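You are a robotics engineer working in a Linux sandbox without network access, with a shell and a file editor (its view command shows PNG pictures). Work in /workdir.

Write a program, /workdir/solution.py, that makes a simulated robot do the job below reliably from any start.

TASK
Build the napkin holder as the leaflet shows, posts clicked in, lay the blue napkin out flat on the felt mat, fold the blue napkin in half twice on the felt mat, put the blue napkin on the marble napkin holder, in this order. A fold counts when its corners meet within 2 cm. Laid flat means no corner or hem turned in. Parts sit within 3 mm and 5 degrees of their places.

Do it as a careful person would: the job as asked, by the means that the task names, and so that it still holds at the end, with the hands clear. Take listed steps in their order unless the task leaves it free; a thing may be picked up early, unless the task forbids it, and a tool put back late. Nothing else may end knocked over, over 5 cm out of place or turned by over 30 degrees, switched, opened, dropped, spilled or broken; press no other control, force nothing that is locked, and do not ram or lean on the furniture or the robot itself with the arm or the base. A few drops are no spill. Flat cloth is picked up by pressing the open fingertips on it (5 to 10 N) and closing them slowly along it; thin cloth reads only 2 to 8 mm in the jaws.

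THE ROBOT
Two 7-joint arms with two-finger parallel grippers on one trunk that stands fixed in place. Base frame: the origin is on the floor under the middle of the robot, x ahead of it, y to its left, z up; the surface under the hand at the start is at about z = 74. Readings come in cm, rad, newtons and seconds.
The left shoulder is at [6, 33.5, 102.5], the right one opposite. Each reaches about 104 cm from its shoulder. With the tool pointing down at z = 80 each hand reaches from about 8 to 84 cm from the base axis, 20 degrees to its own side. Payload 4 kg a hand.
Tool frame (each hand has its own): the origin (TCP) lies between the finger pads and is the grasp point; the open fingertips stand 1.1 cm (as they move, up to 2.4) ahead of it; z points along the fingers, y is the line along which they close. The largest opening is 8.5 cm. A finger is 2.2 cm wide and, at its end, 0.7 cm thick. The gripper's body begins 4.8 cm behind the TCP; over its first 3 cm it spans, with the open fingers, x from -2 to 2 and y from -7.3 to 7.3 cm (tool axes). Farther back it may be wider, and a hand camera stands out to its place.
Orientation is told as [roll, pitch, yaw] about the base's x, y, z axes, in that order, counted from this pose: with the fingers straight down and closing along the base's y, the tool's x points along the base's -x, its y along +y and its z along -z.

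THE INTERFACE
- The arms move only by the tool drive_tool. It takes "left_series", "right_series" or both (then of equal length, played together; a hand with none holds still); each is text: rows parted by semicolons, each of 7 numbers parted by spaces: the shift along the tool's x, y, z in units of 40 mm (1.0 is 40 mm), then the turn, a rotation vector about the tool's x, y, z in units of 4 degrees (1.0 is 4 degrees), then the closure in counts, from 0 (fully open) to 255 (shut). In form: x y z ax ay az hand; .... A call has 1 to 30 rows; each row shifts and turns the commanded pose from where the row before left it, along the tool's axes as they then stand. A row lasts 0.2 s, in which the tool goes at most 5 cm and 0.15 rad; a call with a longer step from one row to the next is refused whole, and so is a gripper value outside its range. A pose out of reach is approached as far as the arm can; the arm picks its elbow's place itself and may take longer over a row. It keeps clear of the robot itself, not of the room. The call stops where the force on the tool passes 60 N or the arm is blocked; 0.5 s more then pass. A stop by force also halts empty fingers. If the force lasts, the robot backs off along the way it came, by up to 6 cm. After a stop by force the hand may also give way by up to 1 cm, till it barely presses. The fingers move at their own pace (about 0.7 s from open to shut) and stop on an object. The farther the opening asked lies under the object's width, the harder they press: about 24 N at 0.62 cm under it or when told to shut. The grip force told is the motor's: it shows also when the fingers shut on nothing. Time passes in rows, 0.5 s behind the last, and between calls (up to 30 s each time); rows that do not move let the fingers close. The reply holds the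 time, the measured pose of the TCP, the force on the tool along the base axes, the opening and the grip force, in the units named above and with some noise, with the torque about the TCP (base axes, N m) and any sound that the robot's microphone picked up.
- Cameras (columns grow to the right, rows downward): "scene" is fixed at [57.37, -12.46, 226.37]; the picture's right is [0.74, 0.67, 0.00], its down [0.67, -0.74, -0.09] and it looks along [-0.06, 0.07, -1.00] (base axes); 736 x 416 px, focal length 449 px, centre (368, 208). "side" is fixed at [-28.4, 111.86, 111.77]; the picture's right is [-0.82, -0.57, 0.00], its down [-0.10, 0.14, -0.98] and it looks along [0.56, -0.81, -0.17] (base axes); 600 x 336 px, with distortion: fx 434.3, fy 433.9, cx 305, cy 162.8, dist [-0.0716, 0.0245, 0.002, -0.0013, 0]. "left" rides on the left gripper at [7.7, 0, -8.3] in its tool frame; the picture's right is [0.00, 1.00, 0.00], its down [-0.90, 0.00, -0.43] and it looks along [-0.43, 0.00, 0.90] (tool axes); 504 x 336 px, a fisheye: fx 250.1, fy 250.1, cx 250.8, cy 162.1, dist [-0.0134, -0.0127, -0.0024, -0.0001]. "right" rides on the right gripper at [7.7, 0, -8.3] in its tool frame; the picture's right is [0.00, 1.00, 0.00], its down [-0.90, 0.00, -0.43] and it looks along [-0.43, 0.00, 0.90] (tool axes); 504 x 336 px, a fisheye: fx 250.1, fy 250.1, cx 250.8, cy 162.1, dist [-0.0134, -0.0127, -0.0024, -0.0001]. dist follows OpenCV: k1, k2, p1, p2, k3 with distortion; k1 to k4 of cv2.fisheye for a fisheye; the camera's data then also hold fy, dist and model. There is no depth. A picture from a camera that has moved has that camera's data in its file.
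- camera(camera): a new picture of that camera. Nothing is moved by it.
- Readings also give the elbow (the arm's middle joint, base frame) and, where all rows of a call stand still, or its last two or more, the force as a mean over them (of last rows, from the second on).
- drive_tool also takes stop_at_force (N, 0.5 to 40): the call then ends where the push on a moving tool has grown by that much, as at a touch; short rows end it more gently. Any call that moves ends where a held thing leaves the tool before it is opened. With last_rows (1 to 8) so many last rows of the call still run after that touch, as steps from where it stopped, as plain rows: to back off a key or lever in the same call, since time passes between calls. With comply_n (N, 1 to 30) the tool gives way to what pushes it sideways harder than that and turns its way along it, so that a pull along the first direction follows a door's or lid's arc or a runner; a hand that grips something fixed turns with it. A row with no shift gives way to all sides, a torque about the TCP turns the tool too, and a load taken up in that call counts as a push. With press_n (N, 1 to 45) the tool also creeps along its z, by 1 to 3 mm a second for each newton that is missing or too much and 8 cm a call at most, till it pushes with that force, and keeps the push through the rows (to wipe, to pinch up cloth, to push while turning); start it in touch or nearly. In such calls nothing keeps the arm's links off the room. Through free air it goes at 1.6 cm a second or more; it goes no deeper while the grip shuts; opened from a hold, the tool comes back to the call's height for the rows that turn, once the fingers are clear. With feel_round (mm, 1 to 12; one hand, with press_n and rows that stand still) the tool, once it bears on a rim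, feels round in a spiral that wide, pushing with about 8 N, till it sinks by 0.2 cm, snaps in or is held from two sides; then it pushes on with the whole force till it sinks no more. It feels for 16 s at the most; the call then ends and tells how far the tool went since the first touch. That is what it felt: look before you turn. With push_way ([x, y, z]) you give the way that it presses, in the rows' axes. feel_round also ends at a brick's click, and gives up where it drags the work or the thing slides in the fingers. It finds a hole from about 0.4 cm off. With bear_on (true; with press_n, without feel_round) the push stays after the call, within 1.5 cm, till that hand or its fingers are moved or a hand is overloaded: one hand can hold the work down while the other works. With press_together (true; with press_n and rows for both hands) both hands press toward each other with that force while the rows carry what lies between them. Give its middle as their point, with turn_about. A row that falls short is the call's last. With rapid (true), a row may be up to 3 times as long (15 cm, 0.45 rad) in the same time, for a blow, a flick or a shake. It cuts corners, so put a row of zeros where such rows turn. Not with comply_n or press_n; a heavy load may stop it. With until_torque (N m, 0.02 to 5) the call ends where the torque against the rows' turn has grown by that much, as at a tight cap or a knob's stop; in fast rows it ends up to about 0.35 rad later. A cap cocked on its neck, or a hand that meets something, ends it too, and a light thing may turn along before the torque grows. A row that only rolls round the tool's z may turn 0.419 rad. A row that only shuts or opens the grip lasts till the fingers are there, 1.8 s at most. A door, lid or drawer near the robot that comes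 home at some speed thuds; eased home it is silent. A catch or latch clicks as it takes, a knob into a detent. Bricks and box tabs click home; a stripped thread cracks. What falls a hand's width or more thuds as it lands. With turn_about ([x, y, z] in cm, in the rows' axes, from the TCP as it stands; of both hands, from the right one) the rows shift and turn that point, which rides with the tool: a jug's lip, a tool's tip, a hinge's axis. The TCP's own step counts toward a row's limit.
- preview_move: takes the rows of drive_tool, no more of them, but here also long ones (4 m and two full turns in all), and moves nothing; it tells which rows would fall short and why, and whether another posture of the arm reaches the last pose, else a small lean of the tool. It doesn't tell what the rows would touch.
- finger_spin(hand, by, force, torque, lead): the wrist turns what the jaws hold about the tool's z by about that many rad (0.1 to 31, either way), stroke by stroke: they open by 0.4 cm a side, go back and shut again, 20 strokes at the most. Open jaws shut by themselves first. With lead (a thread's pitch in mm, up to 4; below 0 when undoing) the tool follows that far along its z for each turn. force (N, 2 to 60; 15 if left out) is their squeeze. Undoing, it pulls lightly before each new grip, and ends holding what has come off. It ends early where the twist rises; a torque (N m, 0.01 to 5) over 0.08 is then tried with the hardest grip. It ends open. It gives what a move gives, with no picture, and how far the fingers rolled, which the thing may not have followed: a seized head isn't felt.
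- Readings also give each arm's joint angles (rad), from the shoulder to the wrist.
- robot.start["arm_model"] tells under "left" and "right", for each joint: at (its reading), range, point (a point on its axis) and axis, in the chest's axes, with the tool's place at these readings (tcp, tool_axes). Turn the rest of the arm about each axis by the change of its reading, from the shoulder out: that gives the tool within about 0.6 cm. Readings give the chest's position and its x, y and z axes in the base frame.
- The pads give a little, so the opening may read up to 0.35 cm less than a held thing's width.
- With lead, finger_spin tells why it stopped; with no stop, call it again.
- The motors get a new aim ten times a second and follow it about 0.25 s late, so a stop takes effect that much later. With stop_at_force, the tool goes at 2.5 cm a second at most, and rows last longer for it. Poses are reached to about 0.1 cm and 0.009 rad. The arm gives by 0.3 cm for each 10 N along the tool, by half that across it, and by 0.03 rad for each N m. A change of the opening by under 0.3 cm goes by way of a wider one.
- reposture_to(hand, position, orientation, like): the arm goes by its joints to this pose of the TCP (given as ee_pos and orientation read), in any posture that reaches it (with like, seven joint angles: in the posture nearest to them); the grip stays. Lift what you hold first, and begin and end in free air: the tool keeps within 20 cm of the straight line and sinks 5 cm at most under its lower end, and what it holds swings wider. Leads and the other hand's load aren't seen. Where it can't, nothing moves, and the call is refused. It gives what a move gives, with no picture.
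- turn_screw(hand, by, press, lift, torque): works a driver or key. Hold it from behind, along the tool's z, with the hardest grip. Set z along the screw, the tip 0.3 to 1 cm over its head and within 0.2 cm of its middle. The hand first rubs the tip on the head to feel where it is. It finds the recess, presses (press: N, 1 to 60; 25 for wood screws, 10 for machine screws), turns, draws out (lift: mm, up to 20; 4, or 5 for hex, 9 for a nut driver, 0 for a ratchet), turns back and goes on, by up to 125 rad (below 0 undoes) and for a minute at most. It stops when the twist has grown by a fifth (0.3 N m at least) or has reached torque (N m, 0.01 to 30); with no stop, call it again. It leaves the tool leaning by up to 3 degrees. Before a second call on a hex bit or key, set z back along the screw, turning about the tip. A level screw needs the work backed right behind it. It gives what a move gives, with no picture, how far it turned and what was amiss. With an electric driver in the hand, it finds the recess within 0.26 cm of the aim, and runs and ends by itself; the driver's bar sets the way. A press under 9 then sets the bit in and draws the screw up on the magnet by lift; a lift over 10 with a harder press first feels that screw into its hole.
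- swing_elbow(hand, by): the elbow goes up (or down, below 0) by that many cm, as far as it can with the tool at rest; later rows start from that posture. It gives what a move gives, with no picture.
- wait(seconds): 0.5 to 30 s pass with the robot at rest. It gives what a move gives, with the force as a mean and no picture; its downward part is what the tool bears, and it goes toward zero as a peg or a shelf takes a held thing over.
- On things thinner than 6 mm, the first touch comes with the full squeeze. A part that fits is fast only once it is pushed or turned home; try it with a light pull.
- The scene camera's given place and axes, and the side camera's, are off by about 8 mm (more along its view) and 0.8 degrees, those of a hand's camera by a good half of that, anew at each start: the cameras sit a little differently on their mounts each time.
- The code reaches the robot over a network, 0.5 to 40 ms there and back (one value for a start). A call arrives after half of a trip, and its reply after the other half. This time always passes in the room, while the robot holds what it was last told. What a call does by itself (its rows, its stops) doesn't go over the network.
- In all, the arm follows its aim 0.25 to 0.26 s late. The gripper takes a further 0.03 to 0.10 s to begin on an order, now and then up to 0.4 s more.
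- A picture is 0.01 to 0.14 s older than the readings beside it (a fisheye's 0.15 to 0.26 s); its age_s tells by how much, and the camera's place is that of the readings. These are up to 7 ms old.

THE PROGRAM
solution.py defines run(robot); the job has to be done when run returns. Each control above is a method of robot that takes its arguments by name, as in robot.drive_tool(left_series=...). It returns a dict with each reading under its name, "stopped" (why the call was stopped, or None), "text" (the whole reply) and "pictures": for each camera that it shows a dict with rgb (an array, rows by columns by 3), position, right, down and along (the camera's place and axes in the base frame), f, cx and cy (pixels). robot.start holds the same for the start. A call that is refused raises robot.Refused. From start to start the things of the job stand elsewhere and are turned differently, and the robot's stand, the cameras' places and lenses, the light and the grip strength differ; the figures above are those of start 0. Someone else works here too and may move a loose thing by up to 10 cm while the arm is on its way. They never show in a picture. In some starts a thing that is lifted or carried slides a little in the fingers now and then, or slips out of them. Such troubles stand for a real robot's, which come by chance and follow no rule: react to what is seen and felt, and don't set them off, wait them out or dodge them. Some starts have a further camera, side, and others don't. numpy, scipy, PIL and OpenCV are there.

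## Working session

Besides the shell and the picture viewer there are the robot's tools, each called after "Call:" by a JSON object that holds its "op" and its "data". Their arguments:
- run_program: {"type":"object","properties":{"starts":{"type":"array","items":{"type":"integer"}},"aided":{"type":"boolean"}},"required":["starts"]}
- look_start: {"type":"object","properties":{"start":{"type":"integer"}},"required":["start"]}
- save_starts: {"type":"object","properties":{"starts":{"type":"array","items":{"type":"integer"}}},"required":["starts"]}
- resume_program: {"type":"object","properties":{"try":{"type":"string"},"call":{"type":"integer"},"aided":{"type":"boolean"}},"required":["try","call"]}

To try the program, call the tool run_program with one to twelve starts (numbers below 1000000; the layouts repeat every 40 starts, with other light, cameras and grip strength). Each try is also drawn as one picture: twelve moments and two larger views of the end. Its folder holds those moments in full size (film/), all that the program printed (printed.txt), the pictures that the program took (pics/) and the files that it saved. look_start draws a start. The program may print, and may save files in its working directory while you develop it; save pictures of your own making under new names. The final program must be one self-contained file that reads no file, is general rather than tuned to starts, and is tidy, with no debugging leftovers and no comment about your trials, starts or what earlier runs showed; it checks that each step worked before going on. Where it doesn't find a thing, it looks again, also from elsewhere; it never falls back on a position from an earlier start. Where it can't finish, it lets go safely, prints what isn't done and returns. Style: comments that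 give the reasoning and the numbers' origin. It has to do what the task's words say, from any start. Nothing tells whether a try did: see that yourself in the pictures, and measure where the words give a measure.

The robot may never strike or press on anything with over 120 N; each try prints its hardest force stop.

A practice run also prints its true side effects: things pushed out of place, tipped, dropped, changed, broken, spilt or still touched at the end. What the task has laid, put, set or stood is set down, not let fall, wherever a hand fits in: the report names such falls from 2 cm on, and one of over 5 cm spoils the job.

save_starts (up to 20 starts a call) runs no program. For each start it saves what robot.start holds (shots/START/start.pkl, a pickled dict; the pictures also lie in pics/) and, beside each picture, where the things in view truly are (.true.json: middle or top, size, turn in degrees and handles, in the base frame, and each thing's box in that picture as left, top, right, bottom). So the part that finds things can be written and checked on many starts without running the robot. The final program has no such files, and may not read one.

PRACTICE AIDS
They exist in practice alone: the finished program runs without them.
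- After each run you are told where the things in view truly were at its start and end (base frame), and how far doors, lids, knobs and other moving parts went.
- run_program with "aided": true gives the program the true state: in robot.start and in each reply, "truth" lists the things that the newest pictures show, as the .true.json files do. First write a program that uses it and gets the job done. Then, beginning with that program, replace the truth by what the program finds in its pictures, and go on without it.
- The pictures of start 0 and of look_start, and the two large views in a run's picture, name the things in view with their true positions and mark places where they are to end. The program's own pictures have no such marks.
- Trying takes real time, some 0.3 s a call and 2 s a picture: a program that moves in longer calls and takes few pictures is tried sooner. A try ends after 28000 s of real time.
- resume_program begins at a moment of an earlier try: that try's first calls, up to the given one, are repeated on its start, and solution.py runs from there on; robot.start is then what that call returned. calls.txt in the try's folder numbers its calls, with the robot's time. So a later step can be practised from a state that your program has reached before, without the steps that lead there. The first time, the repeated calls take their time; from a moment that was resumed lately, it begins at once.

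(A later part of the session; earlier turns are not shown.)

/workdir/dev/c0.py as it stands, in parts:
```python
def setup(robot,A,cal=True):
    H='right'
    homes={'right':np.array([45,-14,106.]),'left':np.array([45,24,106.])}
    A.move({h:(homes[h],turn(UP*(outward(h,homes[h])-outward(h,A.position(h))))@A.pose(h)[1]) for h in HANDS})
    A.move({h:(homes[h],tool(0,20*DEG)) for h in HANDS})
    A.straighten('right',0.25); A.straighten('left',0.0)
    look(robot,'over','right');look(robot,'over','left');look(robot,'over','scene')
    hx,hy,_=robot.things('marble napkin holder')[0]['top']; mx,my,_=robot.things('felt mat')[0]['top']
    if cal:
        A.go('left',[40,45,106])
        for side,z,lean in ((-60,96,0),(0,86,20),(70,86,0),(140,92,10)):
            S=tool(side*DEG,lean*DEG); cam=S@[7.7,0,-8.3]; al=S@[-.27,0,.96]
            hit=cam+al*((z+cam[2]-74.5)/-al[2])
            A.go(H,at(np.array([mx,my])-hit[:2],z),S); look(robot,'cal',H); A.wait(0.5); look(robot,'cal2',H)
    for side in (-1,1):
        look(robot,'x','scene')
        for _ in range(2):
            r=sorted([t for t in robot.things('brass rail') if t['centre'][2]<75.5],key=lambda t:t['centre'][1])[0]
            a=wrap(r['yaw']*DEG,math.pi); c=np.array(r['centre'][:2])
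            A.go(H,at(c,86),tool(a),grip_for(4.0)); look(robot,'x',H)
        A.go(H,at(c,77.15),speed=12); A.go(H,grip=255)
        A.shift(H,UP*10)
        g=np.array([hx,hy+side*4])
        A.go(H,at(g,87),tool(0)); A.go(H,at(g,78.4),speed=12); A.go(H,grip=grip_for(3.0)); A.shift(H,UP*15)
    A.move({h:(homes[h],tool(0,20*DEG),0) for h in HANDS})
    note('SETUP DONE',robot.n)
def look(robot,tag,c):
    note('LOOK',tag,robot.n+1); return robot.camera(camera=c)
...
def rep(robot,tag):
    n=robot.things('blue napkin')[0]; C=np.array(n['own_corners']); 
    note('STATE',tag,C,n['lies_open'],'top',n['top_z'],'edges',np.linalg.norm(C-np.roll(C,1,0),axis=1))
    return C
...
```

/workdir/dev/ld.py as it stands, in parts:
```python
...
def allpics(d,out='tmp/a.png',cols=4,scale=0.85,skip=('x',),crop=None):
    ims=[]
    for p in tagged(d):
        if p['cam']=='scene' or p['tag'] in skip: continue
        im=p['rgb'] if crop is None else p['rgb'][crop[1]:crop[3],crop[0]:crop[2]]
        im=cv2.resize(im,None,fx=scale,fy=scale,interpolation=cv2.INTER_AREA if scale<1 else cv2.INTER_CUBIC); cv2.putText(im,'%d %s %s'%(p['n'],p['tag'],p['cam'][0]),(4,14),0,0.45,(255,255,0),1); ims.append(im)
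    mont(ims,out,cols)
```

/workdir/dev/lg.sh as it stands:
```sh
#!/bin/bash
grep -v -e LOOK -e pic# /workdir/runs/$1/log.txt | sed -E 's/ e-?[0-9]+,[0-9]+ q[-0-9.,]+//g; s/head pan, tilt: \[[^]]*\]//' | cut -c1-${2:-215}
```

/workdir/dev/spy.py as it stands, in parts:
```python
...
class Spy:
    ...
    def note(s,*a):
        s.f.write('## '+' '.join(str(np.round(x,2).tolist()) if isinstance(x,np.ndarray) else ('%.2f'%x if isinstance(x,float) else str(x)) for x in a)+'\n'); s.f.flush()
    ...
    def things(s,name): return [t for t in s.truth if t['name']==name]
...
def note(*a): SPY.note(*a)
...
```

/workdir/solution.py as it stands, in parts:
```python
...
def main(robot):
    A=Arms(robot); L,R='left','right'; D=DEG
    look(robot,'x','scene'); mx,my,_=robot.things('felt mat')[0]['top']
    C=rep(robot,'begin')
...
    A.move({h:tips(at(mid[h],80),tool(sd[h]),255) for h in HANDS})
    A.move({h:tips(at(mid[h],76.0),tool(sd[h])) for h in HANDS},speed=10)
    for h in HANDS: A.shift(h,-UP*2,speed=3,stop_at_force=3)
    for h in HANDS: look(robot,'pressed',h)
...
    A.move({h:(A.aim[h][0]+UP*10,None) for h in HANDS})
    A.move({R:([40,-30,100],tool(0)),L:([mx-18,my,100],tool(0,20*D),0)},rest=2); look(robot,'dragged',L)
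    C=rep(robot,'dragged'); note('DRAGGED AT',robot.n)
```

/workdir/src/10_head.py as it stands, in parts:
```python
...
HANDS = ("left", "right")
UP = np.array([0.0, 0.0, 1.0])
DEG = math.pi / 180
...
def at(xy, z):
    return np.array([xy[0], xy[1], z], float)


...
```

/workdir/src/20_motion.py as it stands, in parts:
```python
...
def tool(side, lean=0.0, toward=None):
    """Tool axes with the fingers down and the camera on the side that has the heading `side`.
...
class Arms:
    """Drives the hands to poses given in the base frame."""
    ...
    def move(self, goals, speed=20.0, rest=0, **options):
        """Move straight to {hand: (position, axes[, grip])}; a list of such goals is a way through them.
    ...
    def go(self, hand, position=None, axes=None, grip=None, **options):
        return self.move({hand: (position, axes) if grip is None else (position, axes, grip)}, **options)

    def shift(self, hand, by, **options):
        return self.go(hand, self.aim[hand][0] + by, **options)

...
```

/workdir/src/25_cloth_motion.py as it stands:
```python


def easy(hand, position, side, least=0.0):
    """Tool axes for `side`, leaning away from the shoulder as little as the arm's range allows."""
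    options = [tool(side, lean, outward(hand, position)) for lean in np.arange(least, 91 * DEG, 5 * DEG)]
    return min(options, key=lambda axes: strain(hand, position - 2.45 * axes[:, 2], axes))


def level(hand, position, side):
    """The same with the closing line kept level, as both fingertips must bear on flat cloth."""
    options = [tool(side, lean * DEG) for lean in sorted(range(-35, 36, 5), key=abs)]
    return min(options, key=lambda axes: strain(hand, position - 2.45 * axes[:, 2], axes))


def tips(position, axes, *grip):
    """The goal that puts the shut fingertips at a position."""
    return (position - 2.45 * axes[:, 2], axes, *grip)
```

View /workdir/tmp/a.png

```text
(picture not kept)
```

```bash
cd /workdir; cat > dev/c7.py <<'E'
def main(robot):
    A=Arms(robot); L,R='left','right'; D=DEG
    look(robot,'x','scene'); mx,my,_=robot.things('felt mat')[0]['top']
    C=rep(robot,'begin')
    def nudge(h,p,by,f,tag):
        ax=tool(0,10*D)
        A.go(h,*tips(at(p,80),ax,255)); A.go(h,*tips(at(p,76.2),ax),speed=10)
        A.shift(h,-UP*2,speed=2,stop_at_force=2)
        A.shift(h,at(by,0),speed=2,press_n=f); look(robot,tag,h)
        A.shift(h,UP*5,rest=2); look(robot,tag+' up',h); rep(robot,tag)
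    nudge(R,np.array([76.,-15.5]),np.array([0,-1.4]),2,'side')
    nudge(L,np.array([74.,15.]),np.array([-3,0.3]),2,'back')
    nudge(R,np.array([75.5,-15.5]),np.array([-2,0]),5,'back5')
    nudge(R,np.array([73.5,-15.5]),np.array([2,0]),1,'fwd1')
    sg={L:1,R:-1}; sd={L:90*D,R:-90*D}
    mid={L:np.array([62.5,12.]),R:np.array([63.2,-15.])}
    A.move({h:tips(at(mid[h],80),tool(sd[h]),255) for h in HANDS})
    A.move({h:tips(at(mid[h],76.0),tool(sd[h])) for h in HANDS},speed=10)
    for h in HANDS: A.shift(h,-UP*2,speed=3,stop_at_force=3)
    for h in HANDS: look(robot,'pressed',h)
    A.move({h:(A.aim[h][0]-(16,0,0),None) for h in HANDS},speed=6,press_n=4)
    A.move({h:(A.aim[h][0]+UP*10,None) for h in HANDS})
    A.move({R:([40,-30,100],tool(0)),L:([mx-18,my,100],tool(0,20*D),0)},rest=2); look(robot,'dragged',L)
    C=rep(robot,'dragged'); note('DRAGGED AT',robot.n)
E
cat src/10_head.py src/20_motion.py src/25_cloth_motion.py dev/spy.py dev/c0.py dev/c7.py > solution.py; python3 -c "import solution"; grep -n " 259.7" runs/014_start1/calls.txt
```

```text
175:175 259.7 s drive_tool
176:176 259.7 s camera
177:177 259.7 s camera
```

Call:
{"op": "resume_program", "data": {"try": "014_start1", "call": 175, "aided": true}}

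```text
start 1: the program ran to its end; ended at 304 s after 39 calls; force stops 0; side effects: none; picture: runs/015_start1/film.png
truly, at the start (base frame, cm): brass rail middle [63.0, -22.7, 75.0], turned -171.0 degrees; brass rail middle [56.7, -2.1, 75.0], turned -150.0 degrees; brass post middle [78.1, -34.2, 78.3], turned 89.0 degrees; brass post middle [78.0, -39.7, 78.3], turned 89.0 degrees; brass post middle [77.9, -45.2, 78.3], turned 89.0 degrees; brass post middle [77.9, -50.7, 78.3], turned 89.0 degrees; blue napkin middle [71.1, 32.0, 75.9], its own corners [[64.8, 30.7, 74.3], [72.5, 20.6, 74.2], [68.6, 38.1, 77.1], [67.8, 43.5, 74.1]], 19% lying open; felt mat top [62.8, -3.0, 74.5], turned -90.0 degrees; marble napkin holder top [58.5, -40.0, 75.5], turned -90.0 degrees; napkin holder middle [58.5, -40.0, 75.4], turned -90.0 degrees; post block middle [78.0, -42.4, 74.8], turned -1.0 degrees; napkin holder leaflet middle [92.9, -33.1, 87.3], turned -93.0 degrees
truly, at the end (base frame, cm): brass rail middle [58.4, -44.1, 76.1], turned 180.0 degrees; brass rail middle [58.4, -35.9, 76.1], turned -180.0 degrees; brass post middle [78.1, -34.2, 78.3], turned 89.0 degrees; brass post middle [78.0, -39.7, 78.3], turned 89.0 degrees; brass post middle [77.9, -45.2, 78.3], turned 89.0 degrees; brass post middle [77.9, -50.7, 78.3], turned 89.0 degrees; blue napkin middle [54.4, 0.0, 74.7], its own corners [[62.2, 18.1, 75.9], [63.4, -17.5, 75.4], [63.9, -18.1, 74.7], [61.0, 18.0, 74.6]], 49% lying open; felt mat top [62.8, -3.0, 74.5], turned -90.0 degrees; marble napkin holder top [58.5, -40.0, 75.5], turned -90.0 degrees; napkin holder middle [58.5, -40.0, 75.4], turned -90.0 degrees
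```

```bash
cd /workdir; r=$(ls runs | tail -1); python3 -c "
from dev.ld import *
allpics('runs/$r',scale=0.8,cols=4)"; dev/lg.sh $r 200 | grep -e STATE -e press_n -e DRAGGED
```

```text
## STATE begin [[80.7, 17.3, 75.9], [78.4, -17.5, 75.3], [78.3, -18.9, 74.7], [77.0, 17.7, 74.6]] 0.46 top 77.30 edges [3.94, 34.88, 1.53, 36.62]
5 266.7 (17) drive {'press_n': 2} | R [75.65, -16.9, 77.18] [0.0, 9.8, 179.8] F[0.2, 1.1, 1.8] o0.02/24 
## STATE side [[80.5, 17.0, 75.8], [78.4, -18.8, 75.2], [78.3, -18.9, 74.7], [77.0, 17.7, 74.6]] 0.48 top 76.40 edges [3.77, 35.87, 0.52, 36.62]
12 275.7 (43) drive {'press_n': 2} | L [70.76, 15.26, 77.19] [0.1, 10.4, -179.9] F[0.4, -1.0, 2.7] o0.01/24 
## STATE back [[77.9, 17.9, 75.9], [78.7, -18.2, 75.3], [78.3, -18.9, 74.6], [77.0, 17.7, 74.6]] 0.48 top 76.30 edges [1.59, 36.11, 1.07, 36.62]
19 282.1 (66) drive {'press_n': 5} | R [73.44, -15.48, 77.18] [0.0, 10.3, 179.8] F[2.6, -0.6, 6.0] o0.02/24 
## STATE back5 [[78.2, 17.8, 75.9], [77.1, -18.4, 75.4], [78.3, -18.9, 74.7], [77.0, 17.7, 74.6]] 0.48 top 76.30 edges [1.77, 36.22, 1.48, 36.62]
26 288.5 (86) drive {'press_n': 1} | R [75.12, -15.52, 77.19] [0.1, 9.9, 179.9] F[0.1, 0.6, 0.7] o0.02/24 
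## STATE fwd1 [[78.2, 17.8, 75.9], [79.2, -17.8, 75.4], [78.3, -18.9, 74.6], [77.0, 17.7, 74.6]] 0.48 top 76.30 edges [1.77, 35.62, 1.63, 36.62]
36 299.8 (134) drive {'press_n': 4} | L [46.57, 12.03, 77.04] [0.2, 0.0, -90.1] F[1.7, 0.1, 3.0] o0.01/24 | R [47.27, -15.02, 77.04] [-0.5, -0.1, 90.2] F[1.3, 0.4, 4.9] o0.02/24 
## STATE dragged [[62.2, 18.1, 75.9], [63.4, -17.5, 75.4], [63.9, -18.1, 74.7], [61.0, 18.0, 74.6]] 0.49 top 76.20 edges [1.77, 35.62, 1.05, 36.22]
## DRAGGED AT 39Traceback (most recent call last):
  File "<string>", line 3, in <module>
    allpics('runs/015_start1',scale=0.8,cols=4)
    ~~~~~~~^^^^^^^^^^^^^^^^^^^^^^^^^^^^^^^^^^^^
  File "/workdir/dev/ld.py", line 43, in allpics
    for p in tagged(d):
             ~~~~~~^^^
  File "/workdir/dev/ld.py", line 26, in tagged
    T=tags(d); P=load(d)
  File "/workdir/dev/ld.py", line 23, in tags
    w=l.split(); T[int(w[3])]=w[2]
                   ~~~^^^^^^
ValueError: invalid literal for int() with base 10: 'up'
```

View /workdir/tmp/a.png

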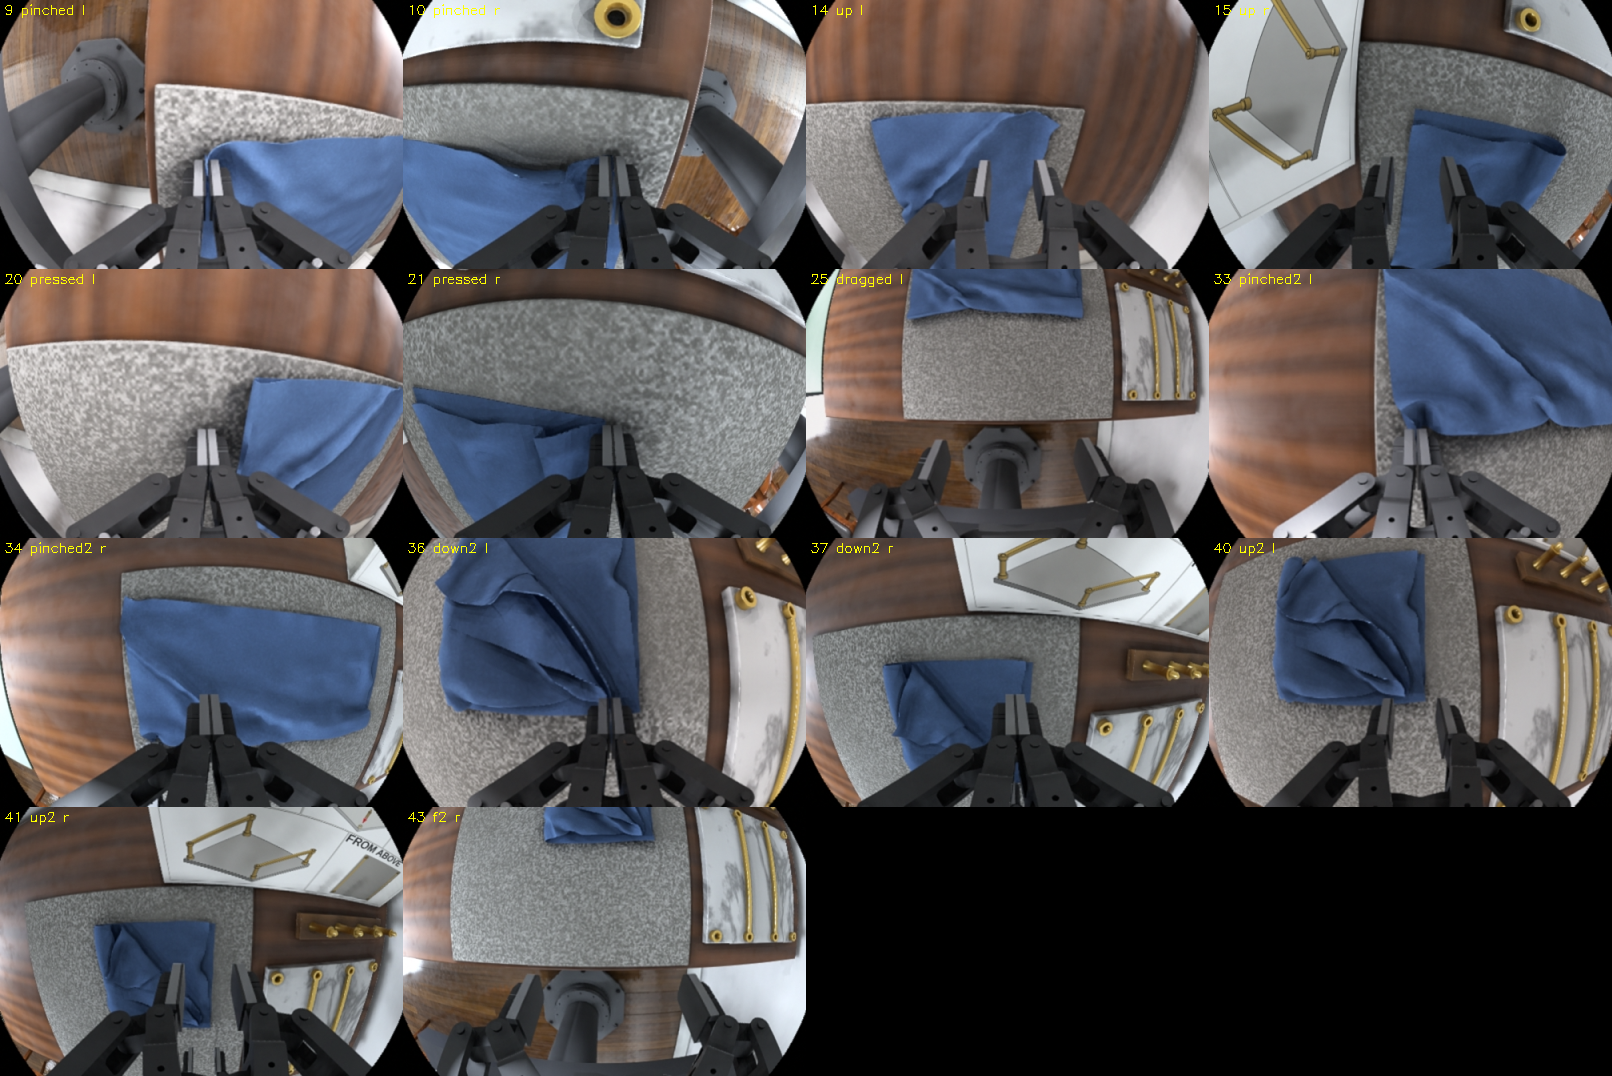

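```bash
cd /workdir && ls && ls src dev && wc -l src/* dev/* && cat src/10_head.py src/20_motion.py src/25_cloth_motion.py
```

```text
__pycache__
dev
pics
runs
shots
solution.py
src
start0
tmp
dev:
base0.py
c0.py
c1.py
c2.py
c3.py
c4.py
c5.py
c6.py
c7.py
e1.py
e2.py
ld.py
lg.sh
mont.py
spy.py
t2.py
t_cal.py

src:
10_head.py
20_motion.py
25_cloth_motion.py
30_vision.py
   61 src/10_head.py
  214 src/20_motion.py
   17 src/25_cloth_motion.py
  182 src/30_vision.py
   48 dev/base0.py
   71 dev/c0.py
   46 dev/c1.py
   40 dev/c2.py
   43 dev/c3.py
   30 dev/c4.py
   28 dev/c5.py
   48 dev/c6.py
   24 dev/c7.py
   43 dev/e1.py
   66 dev/e2.py
   47 dev/ld.py
    2 dev/lg.sh
   17 dev/mont.py
   45 dev/spy.py
    8 dev/t2.py
   25 dev/t_cal.py
 1105 total
"""Build the napkin holder, lay the napkin flat, fold it twice and put it on the holder.

Lengths are in cm and angles in rad, in the robot's base frame, unless a name says otherwise.
"""
import math

import cv2
import numpy as np
from scipy import ndimage
from scipy.optimize import least_squares
from scipy.spatial.transform import Rotation

HANDS = ("left", "right")
UP = np.array([0.0, 0.0, 1.0])
DEG = math.pi / 180

TABLE_Z = 74.0
MAT_Z = 74.5


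class Failed(Exception):
    """A step cannot be finished."""


def unit(v):
    v = np.asarray(v, float)
    return v / max(np.linalg.norm(v), 1e-9)


def norm(v):
    return float(np.linalg.norm(v))


def wrap(angle, period=2 * math.pi):
    return (angle + period / 2) % period - period / 2


def heading(v):
    return math.atan2(v[1], v[0])


def way(angle):
    return np.array([math.cos(angle), math.sin(angle)])


def left_of(v):
    return np.array([-v[1], v[0]])


def at(xy, z):
    return np.array([xy[0], xy[1], z], float)


def turn(vector):
    return Rotation.from_rotvec(vector).as_matrix()


def turn_between(a, b):
    """The rotation vector, in base axes, that takes orientation a to b."""
    return Rotation.from_matrix(b @ a.T).as_rotvec()


# ---------------------------------------------------------------------------------------------
# Motion
# ---------------------------------------------------------------------------------------------

FINGERS_DOWN = np.diag([-1.0, 1.0, -1.0])
SHOULDER = {"left": np.array([6.0, 33.5, 102.5]), "right": np.array([6.0, -33.5, 102.5])}
UPPER_ARM, FOREARM, HAND_LENGTH = 42.1, 31.5, 31.0  # from the joint points of arm_model
ROW_SHIFT, ROW_TURN = 4.8, 0.145  # a little under what a row may do
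GIVE = np.array([0.015, 0.015, 0.03])  # cm for each N along the tool's axes


def tool(side, lean=0.0, toward=None):
    """Tool axes with the fingers down and the camera on the side that has the heading `side`.

    The fingers then lean by `lean` toward the heading `toward`. By default that is the camera's
    side, which keeps the closing line level.
    """
    axes = turn(UP * (side - math.pi)) @ FINGERS_DOWN
    return turn(-at(left_of(way(side if toward is None else toward)), 0) * lean) @ axes


def arm_shape(hand, position, axes):
    """Shoulder-to-wrist distance, wrist bend and wrist twist of the arm with its elbow up.

    The twist is 0 with the camera opposite the elbow; the last joint ends at +-175 degrees of it.
    """
    line = position - HAND_LENGTH * axes[:, 2] - SHOULDER[hand]
    stretch = norm(line)
    along = line / stretch
    span = min(stretch, UPPER_ARM + FOREARM - 0.1)
    foot = (UPPER_ARM ** 2 - FOREARM ** 2 + span ** 2) / (2 * span)
    elbow = along * foot + unit(UP - along * along[2]) * math.sqrt(max(UPPER_ARM ** 2 - foot ** 2, 0))
    forearm = axes.T @ unit(along * span - elbow)
    return stretch, math.acos(np.clip(forearm[2], -1, 1)), math.atan2(forearm[1], forearm[0])


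def strain(hand, position, axes):
    """How far a pose lies outside the range in which the arm moves freely; 0 inside it."""
    stretch, bend, twist = arm_shape(hand, position, axes)
    return (max(0, stretch - 70.0) + max(0, 29.0 - stretch)
            + max(0, bend - 106 * DEG) * 20 + max(0, 20 * DEG - bend) * 20
            + max(0, abs(twist) - 155 * DEG) * 20)


def outward(hand, position):
    return heading(np.asarray(position[:2]) - SHOULDER[hand][:2])


def grip_for(opening):
    """Closure counts for an opening in cm (measured with empty fingers)."""
    return int(round(np.interp(opening, [0.0, 0.4, 1.8, 4.52, 8.5], [255, 240, 200, 120, 0])))


class Arms:
    """Drives the hands to poses given in the base frame."""

    def __init__(self, robot):
        self.robot = robot
        self.state = robot.start
        self.aim = {hand: self.pose(hand) for hand in HANDS}
        self.grip = {hand: grip_for(self.opening(hand)) if self.opening(hand) > 1.6 else 255 for hand in HANDS}

    def pose(self, hand):
        axes = Rotation.from_euler("xyz", self.state[hand + "_orientation"]).as_matrix() @ FINGERS_DOWN
        return np.array(self.state[hand + "_ee_pos"], float), axes

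    def position(self, hand):
        return self.pose(hand)[0]

    def opening(self, hand):
        return self.state[hand + "_opening"]

    def force(self, hand):
        return np.array(self.state[hand + "_ft_force"], float)

    def play(self, paths, **options):
        """Run rows through the poses {hand: [(position, axes, grip), ...]}; True if not stopped."""
        series = {}
        for hand, path in paths.items():
            position, axes = self.aim[hand]
            series[hand] = []
            for new_position, new_axes, grip in path:
                shift = axes.T @ (new_position - position) / 4.0
                spin = axes.T @ turn_between(axes, new_axes) / (4 * DEG)
                series[hand].append(" ".join("%.4f" % v for v in (*shift, *spin)) + " %d" % grip)
                position, axes = new_position, new_axes
        count = len(next(iter(series.values())))
        for first in range(0, count, 30):
            last = min(first + 30, count)
            self.state = self.robot.drive_tool(
                **{hand + "_series": ";".join(rows[first:last]) for hand, rows in series.items()}, **options)
            for hand, path in paths.items():
                self.aim[hand], self.grip[hand] = path[last - 1][:2], path[last - 1][2]
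            # The robot keeps its commanded pose from call to call, but moves it at a stop, while it
            # presses and where a row falls short. The measured pose and the arm's give then tell it.
            moved = self.state["stopped"] or "press_n" in options or "out of reach" in self.state["text"]
            for hand in paths:
                position, axes = self.pose(hand)
                force = axes.T @ self.force(hand)
                if norm(force) > 3:
                    position = position - axes @ (force * GIVE)
                off = norm(position - self.aim[hand][0]) > 0.3 or norm(turn_between(axes, self.aim[hand][1])) > 0.02
                if moved or (off and norm(force) < 4):
                    self.aim[hand] = (position, axes)
            if self.state["stopped"]:
                return False
        return True

    def line(self, hand, start, goal):
        """A pose as a function of 0..1 on a straight way, and its length, swing and roll.

        The hand rolls the way round that keeps the last joint off its ends.
        """
        (p, a), (q, b) = start, goal
        cross = np.cross(a[:, 2], b[:, 2])
        swing = unit(cross) * math.atan2(norm(cross), a[:, 2] @ b[:, 2])
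        rest = (turn(swing) @ a).T @ b
        roll = math.atan2(rest[1, 0], rest[0, 0])

        def pose(s, roll):
            return p + (q - p) * s, turn(swing * s) @ a @ turn(UP * roll * s)

        def wound(roll):
            twist = np.unwrap([arm_shape(hand, *pose(s, roll))[2] for s in np.linspace(0, 1, 17)])
            if start is self.aim[hand]:
                joint = self.state[hand + "_joint angles"][6] * (1 if hand == "right" else -1)
                twist += 2 * math.pi * round((joint - twist[0]) / (2 * math.pi))
            return max(abs(twist[-1]), 175 * DEG) + 0.01 * abs(roll)

        if abs(roll) > 0.1:
            roll = min(roll, roll - math.copysign(2 * math.pi, roll), key=wound)
        return (lambda s: pose(s, roll)), norm(q - p), norm(swing), abs(roll)

    def move(self, goals, speed=20.0, rest=0, **options):
        """Move straight to {hand: (position, axes[, grip])}; a list of such goals is a way through them.

        None keeps a value. The speed is in cm/s; `rest` rows that stand still are added.
        """
        goals = goals if isinstance(goals, list) else [goals]
        paths = {hand: [] for hand in goals[0]}
        poses = {hand: self.aim[hand] for hand in paths}
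        grips = {hand: self.grip[hand] for hand in paths}
        for goal in goals:
            lines, count = {}, 1
            for hand, (position, axes, *grip) in goal.items():
                end = (poses[hand][0] if position is None else np.array(position, float),
                       poses[hand][1] if axes is None else axes)
                lines[hand], length, swing, roll = self.line(hand, poses[hand], end)
                rows = max(length / min(speed * 0.2, ROW_SHIFT), math.hypot(swing, roll) / ROW_TURN)
                count = max(count, math.ceil(rows - 1e-6))
                poses[hand], grips[hand] = end, grip[0] if grip else grips[hand]
            for hand, pose in lines.items():
                paths[hand] += [(*pose(k / count), grips[hand]) for k in range(1, count + 1)]
        return self.play({hand: path + path[-1:] * rest for hand, path in paths.items()}, **options)

    def go(self, hand, position=None, axes=None, grip=None, **options):
        return self.move({hand: (position, axes) if grip is None else (position, axes, grip)}, **options)

    def shift(self, hand, by, **options):
        return self.go(hand, self.aim[hand][0] + by, **options)

    def settle(self, hand, position, axes, speed=10.0):
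        """Go to a pose and take out most of the 1 mm and half degree that the joints' play leaves."""
        if not self.go(hand, position, axes, speed=speed):
            return False
        for _ in range(3):
            now, now_axes = self.pose(hand)
            error, twist = position - now, turn_between(now_axes, axes)
            if norm(error[:2]) < 0.07 and abs(error[2]) < 0.15 and norm(twist) < 0.005:
                break
            aim, aim_axes = self.aim[hand]
            self.go(hand, aim + 0.6 * error, turn(0.6 * twist) @ aim_axes)
        return True

    def tool_pose(self, hand, angles):
        """Forward kinematics from the arm model in the start readings."""
        model = self.robot.start["arm_model"][hand]
        position, axes = np.array(model["tcp"], float), np.array(model["tool_axes"], float).T
        for k in reversed(range(7)):
            swing, point = turn(unit(model["axis"][k]) * (angles[k] - model["at"][k])), np.array(model["point"][k])
            position, axes = point + swing @ (position - point), swing @ axes
        return position + self.state["chest position"], axes

    def straighten(self, hand, swivel):
        """Set the arm's third joint, which swings the elbow, while the tool stays where it is.

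        Rows leave that joint nearly as it is, so the posture then holds for the moves that follow.
        """
        angles = np.array(self.state[hand + "_joint angles"], float)
        if abs(angles[2] - swivel) < 0.15:
            return
        position, axes = self.pose(hand)

        def miss(q, third):
            p, a = self.tool_pose(hand, q)
            return np.r_[p - position, 30 * turn_between(a, axes), 30 * (q[2] - third)]

        for third in np.linspace(angles[2], swivel, 5)[1:]:
            angles = least_squares(miss, angles, args=(third,)).x
        try:
            self.state = self.robot.reposture_to(
                hand=hand, position=self.state[hand + "_ee_pos"], orientation=self.state[hand + "_orientation"],
                like=[float(wrap(q)) for q in angles])
        except self.robot.Refused:
            self.state = self.robot.swing_elbow(hand=hand, by=20)
        self.aim[hand] = self.pose(hand)

    def heard(self, sound):
        return any(line.startswith("heard") and sound in line for line in self.state["text"].split("\n"))

    def wait(self, seconds):
        self.state = self.robot.wait(seconds=seconds)



def easy(hand, position, side, least=0.0):
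    """Tool axes for `side`, leaning away from the shoulder as little as the arm's range allows."""
    options = [tool(side, lean, outward(hand, position)) for lean in np.arange(least, 91 * DEG, 5 * DEG)]
    return min(options, key=lambda axes: strain(hand, position - 2.45 * axes[:, 2], axes))


def level(hand, position, side):
    """The same with the closing line kept level, as both fingertips must bear on flat cloth."""
    options = [tool(side, lean * DEG) for lean in sorted(range(-35, 36, 5), key=abs)]
    return min(options, key=lambda axes: strain(hand, position - 2.45 * axes[:, 2], axes))


def tips(position, axes, *grip):
    """The goal that puts the shut fingertips at a position."""
    return (position - 2.45 * axes[:, 2], axes, *grip)
```

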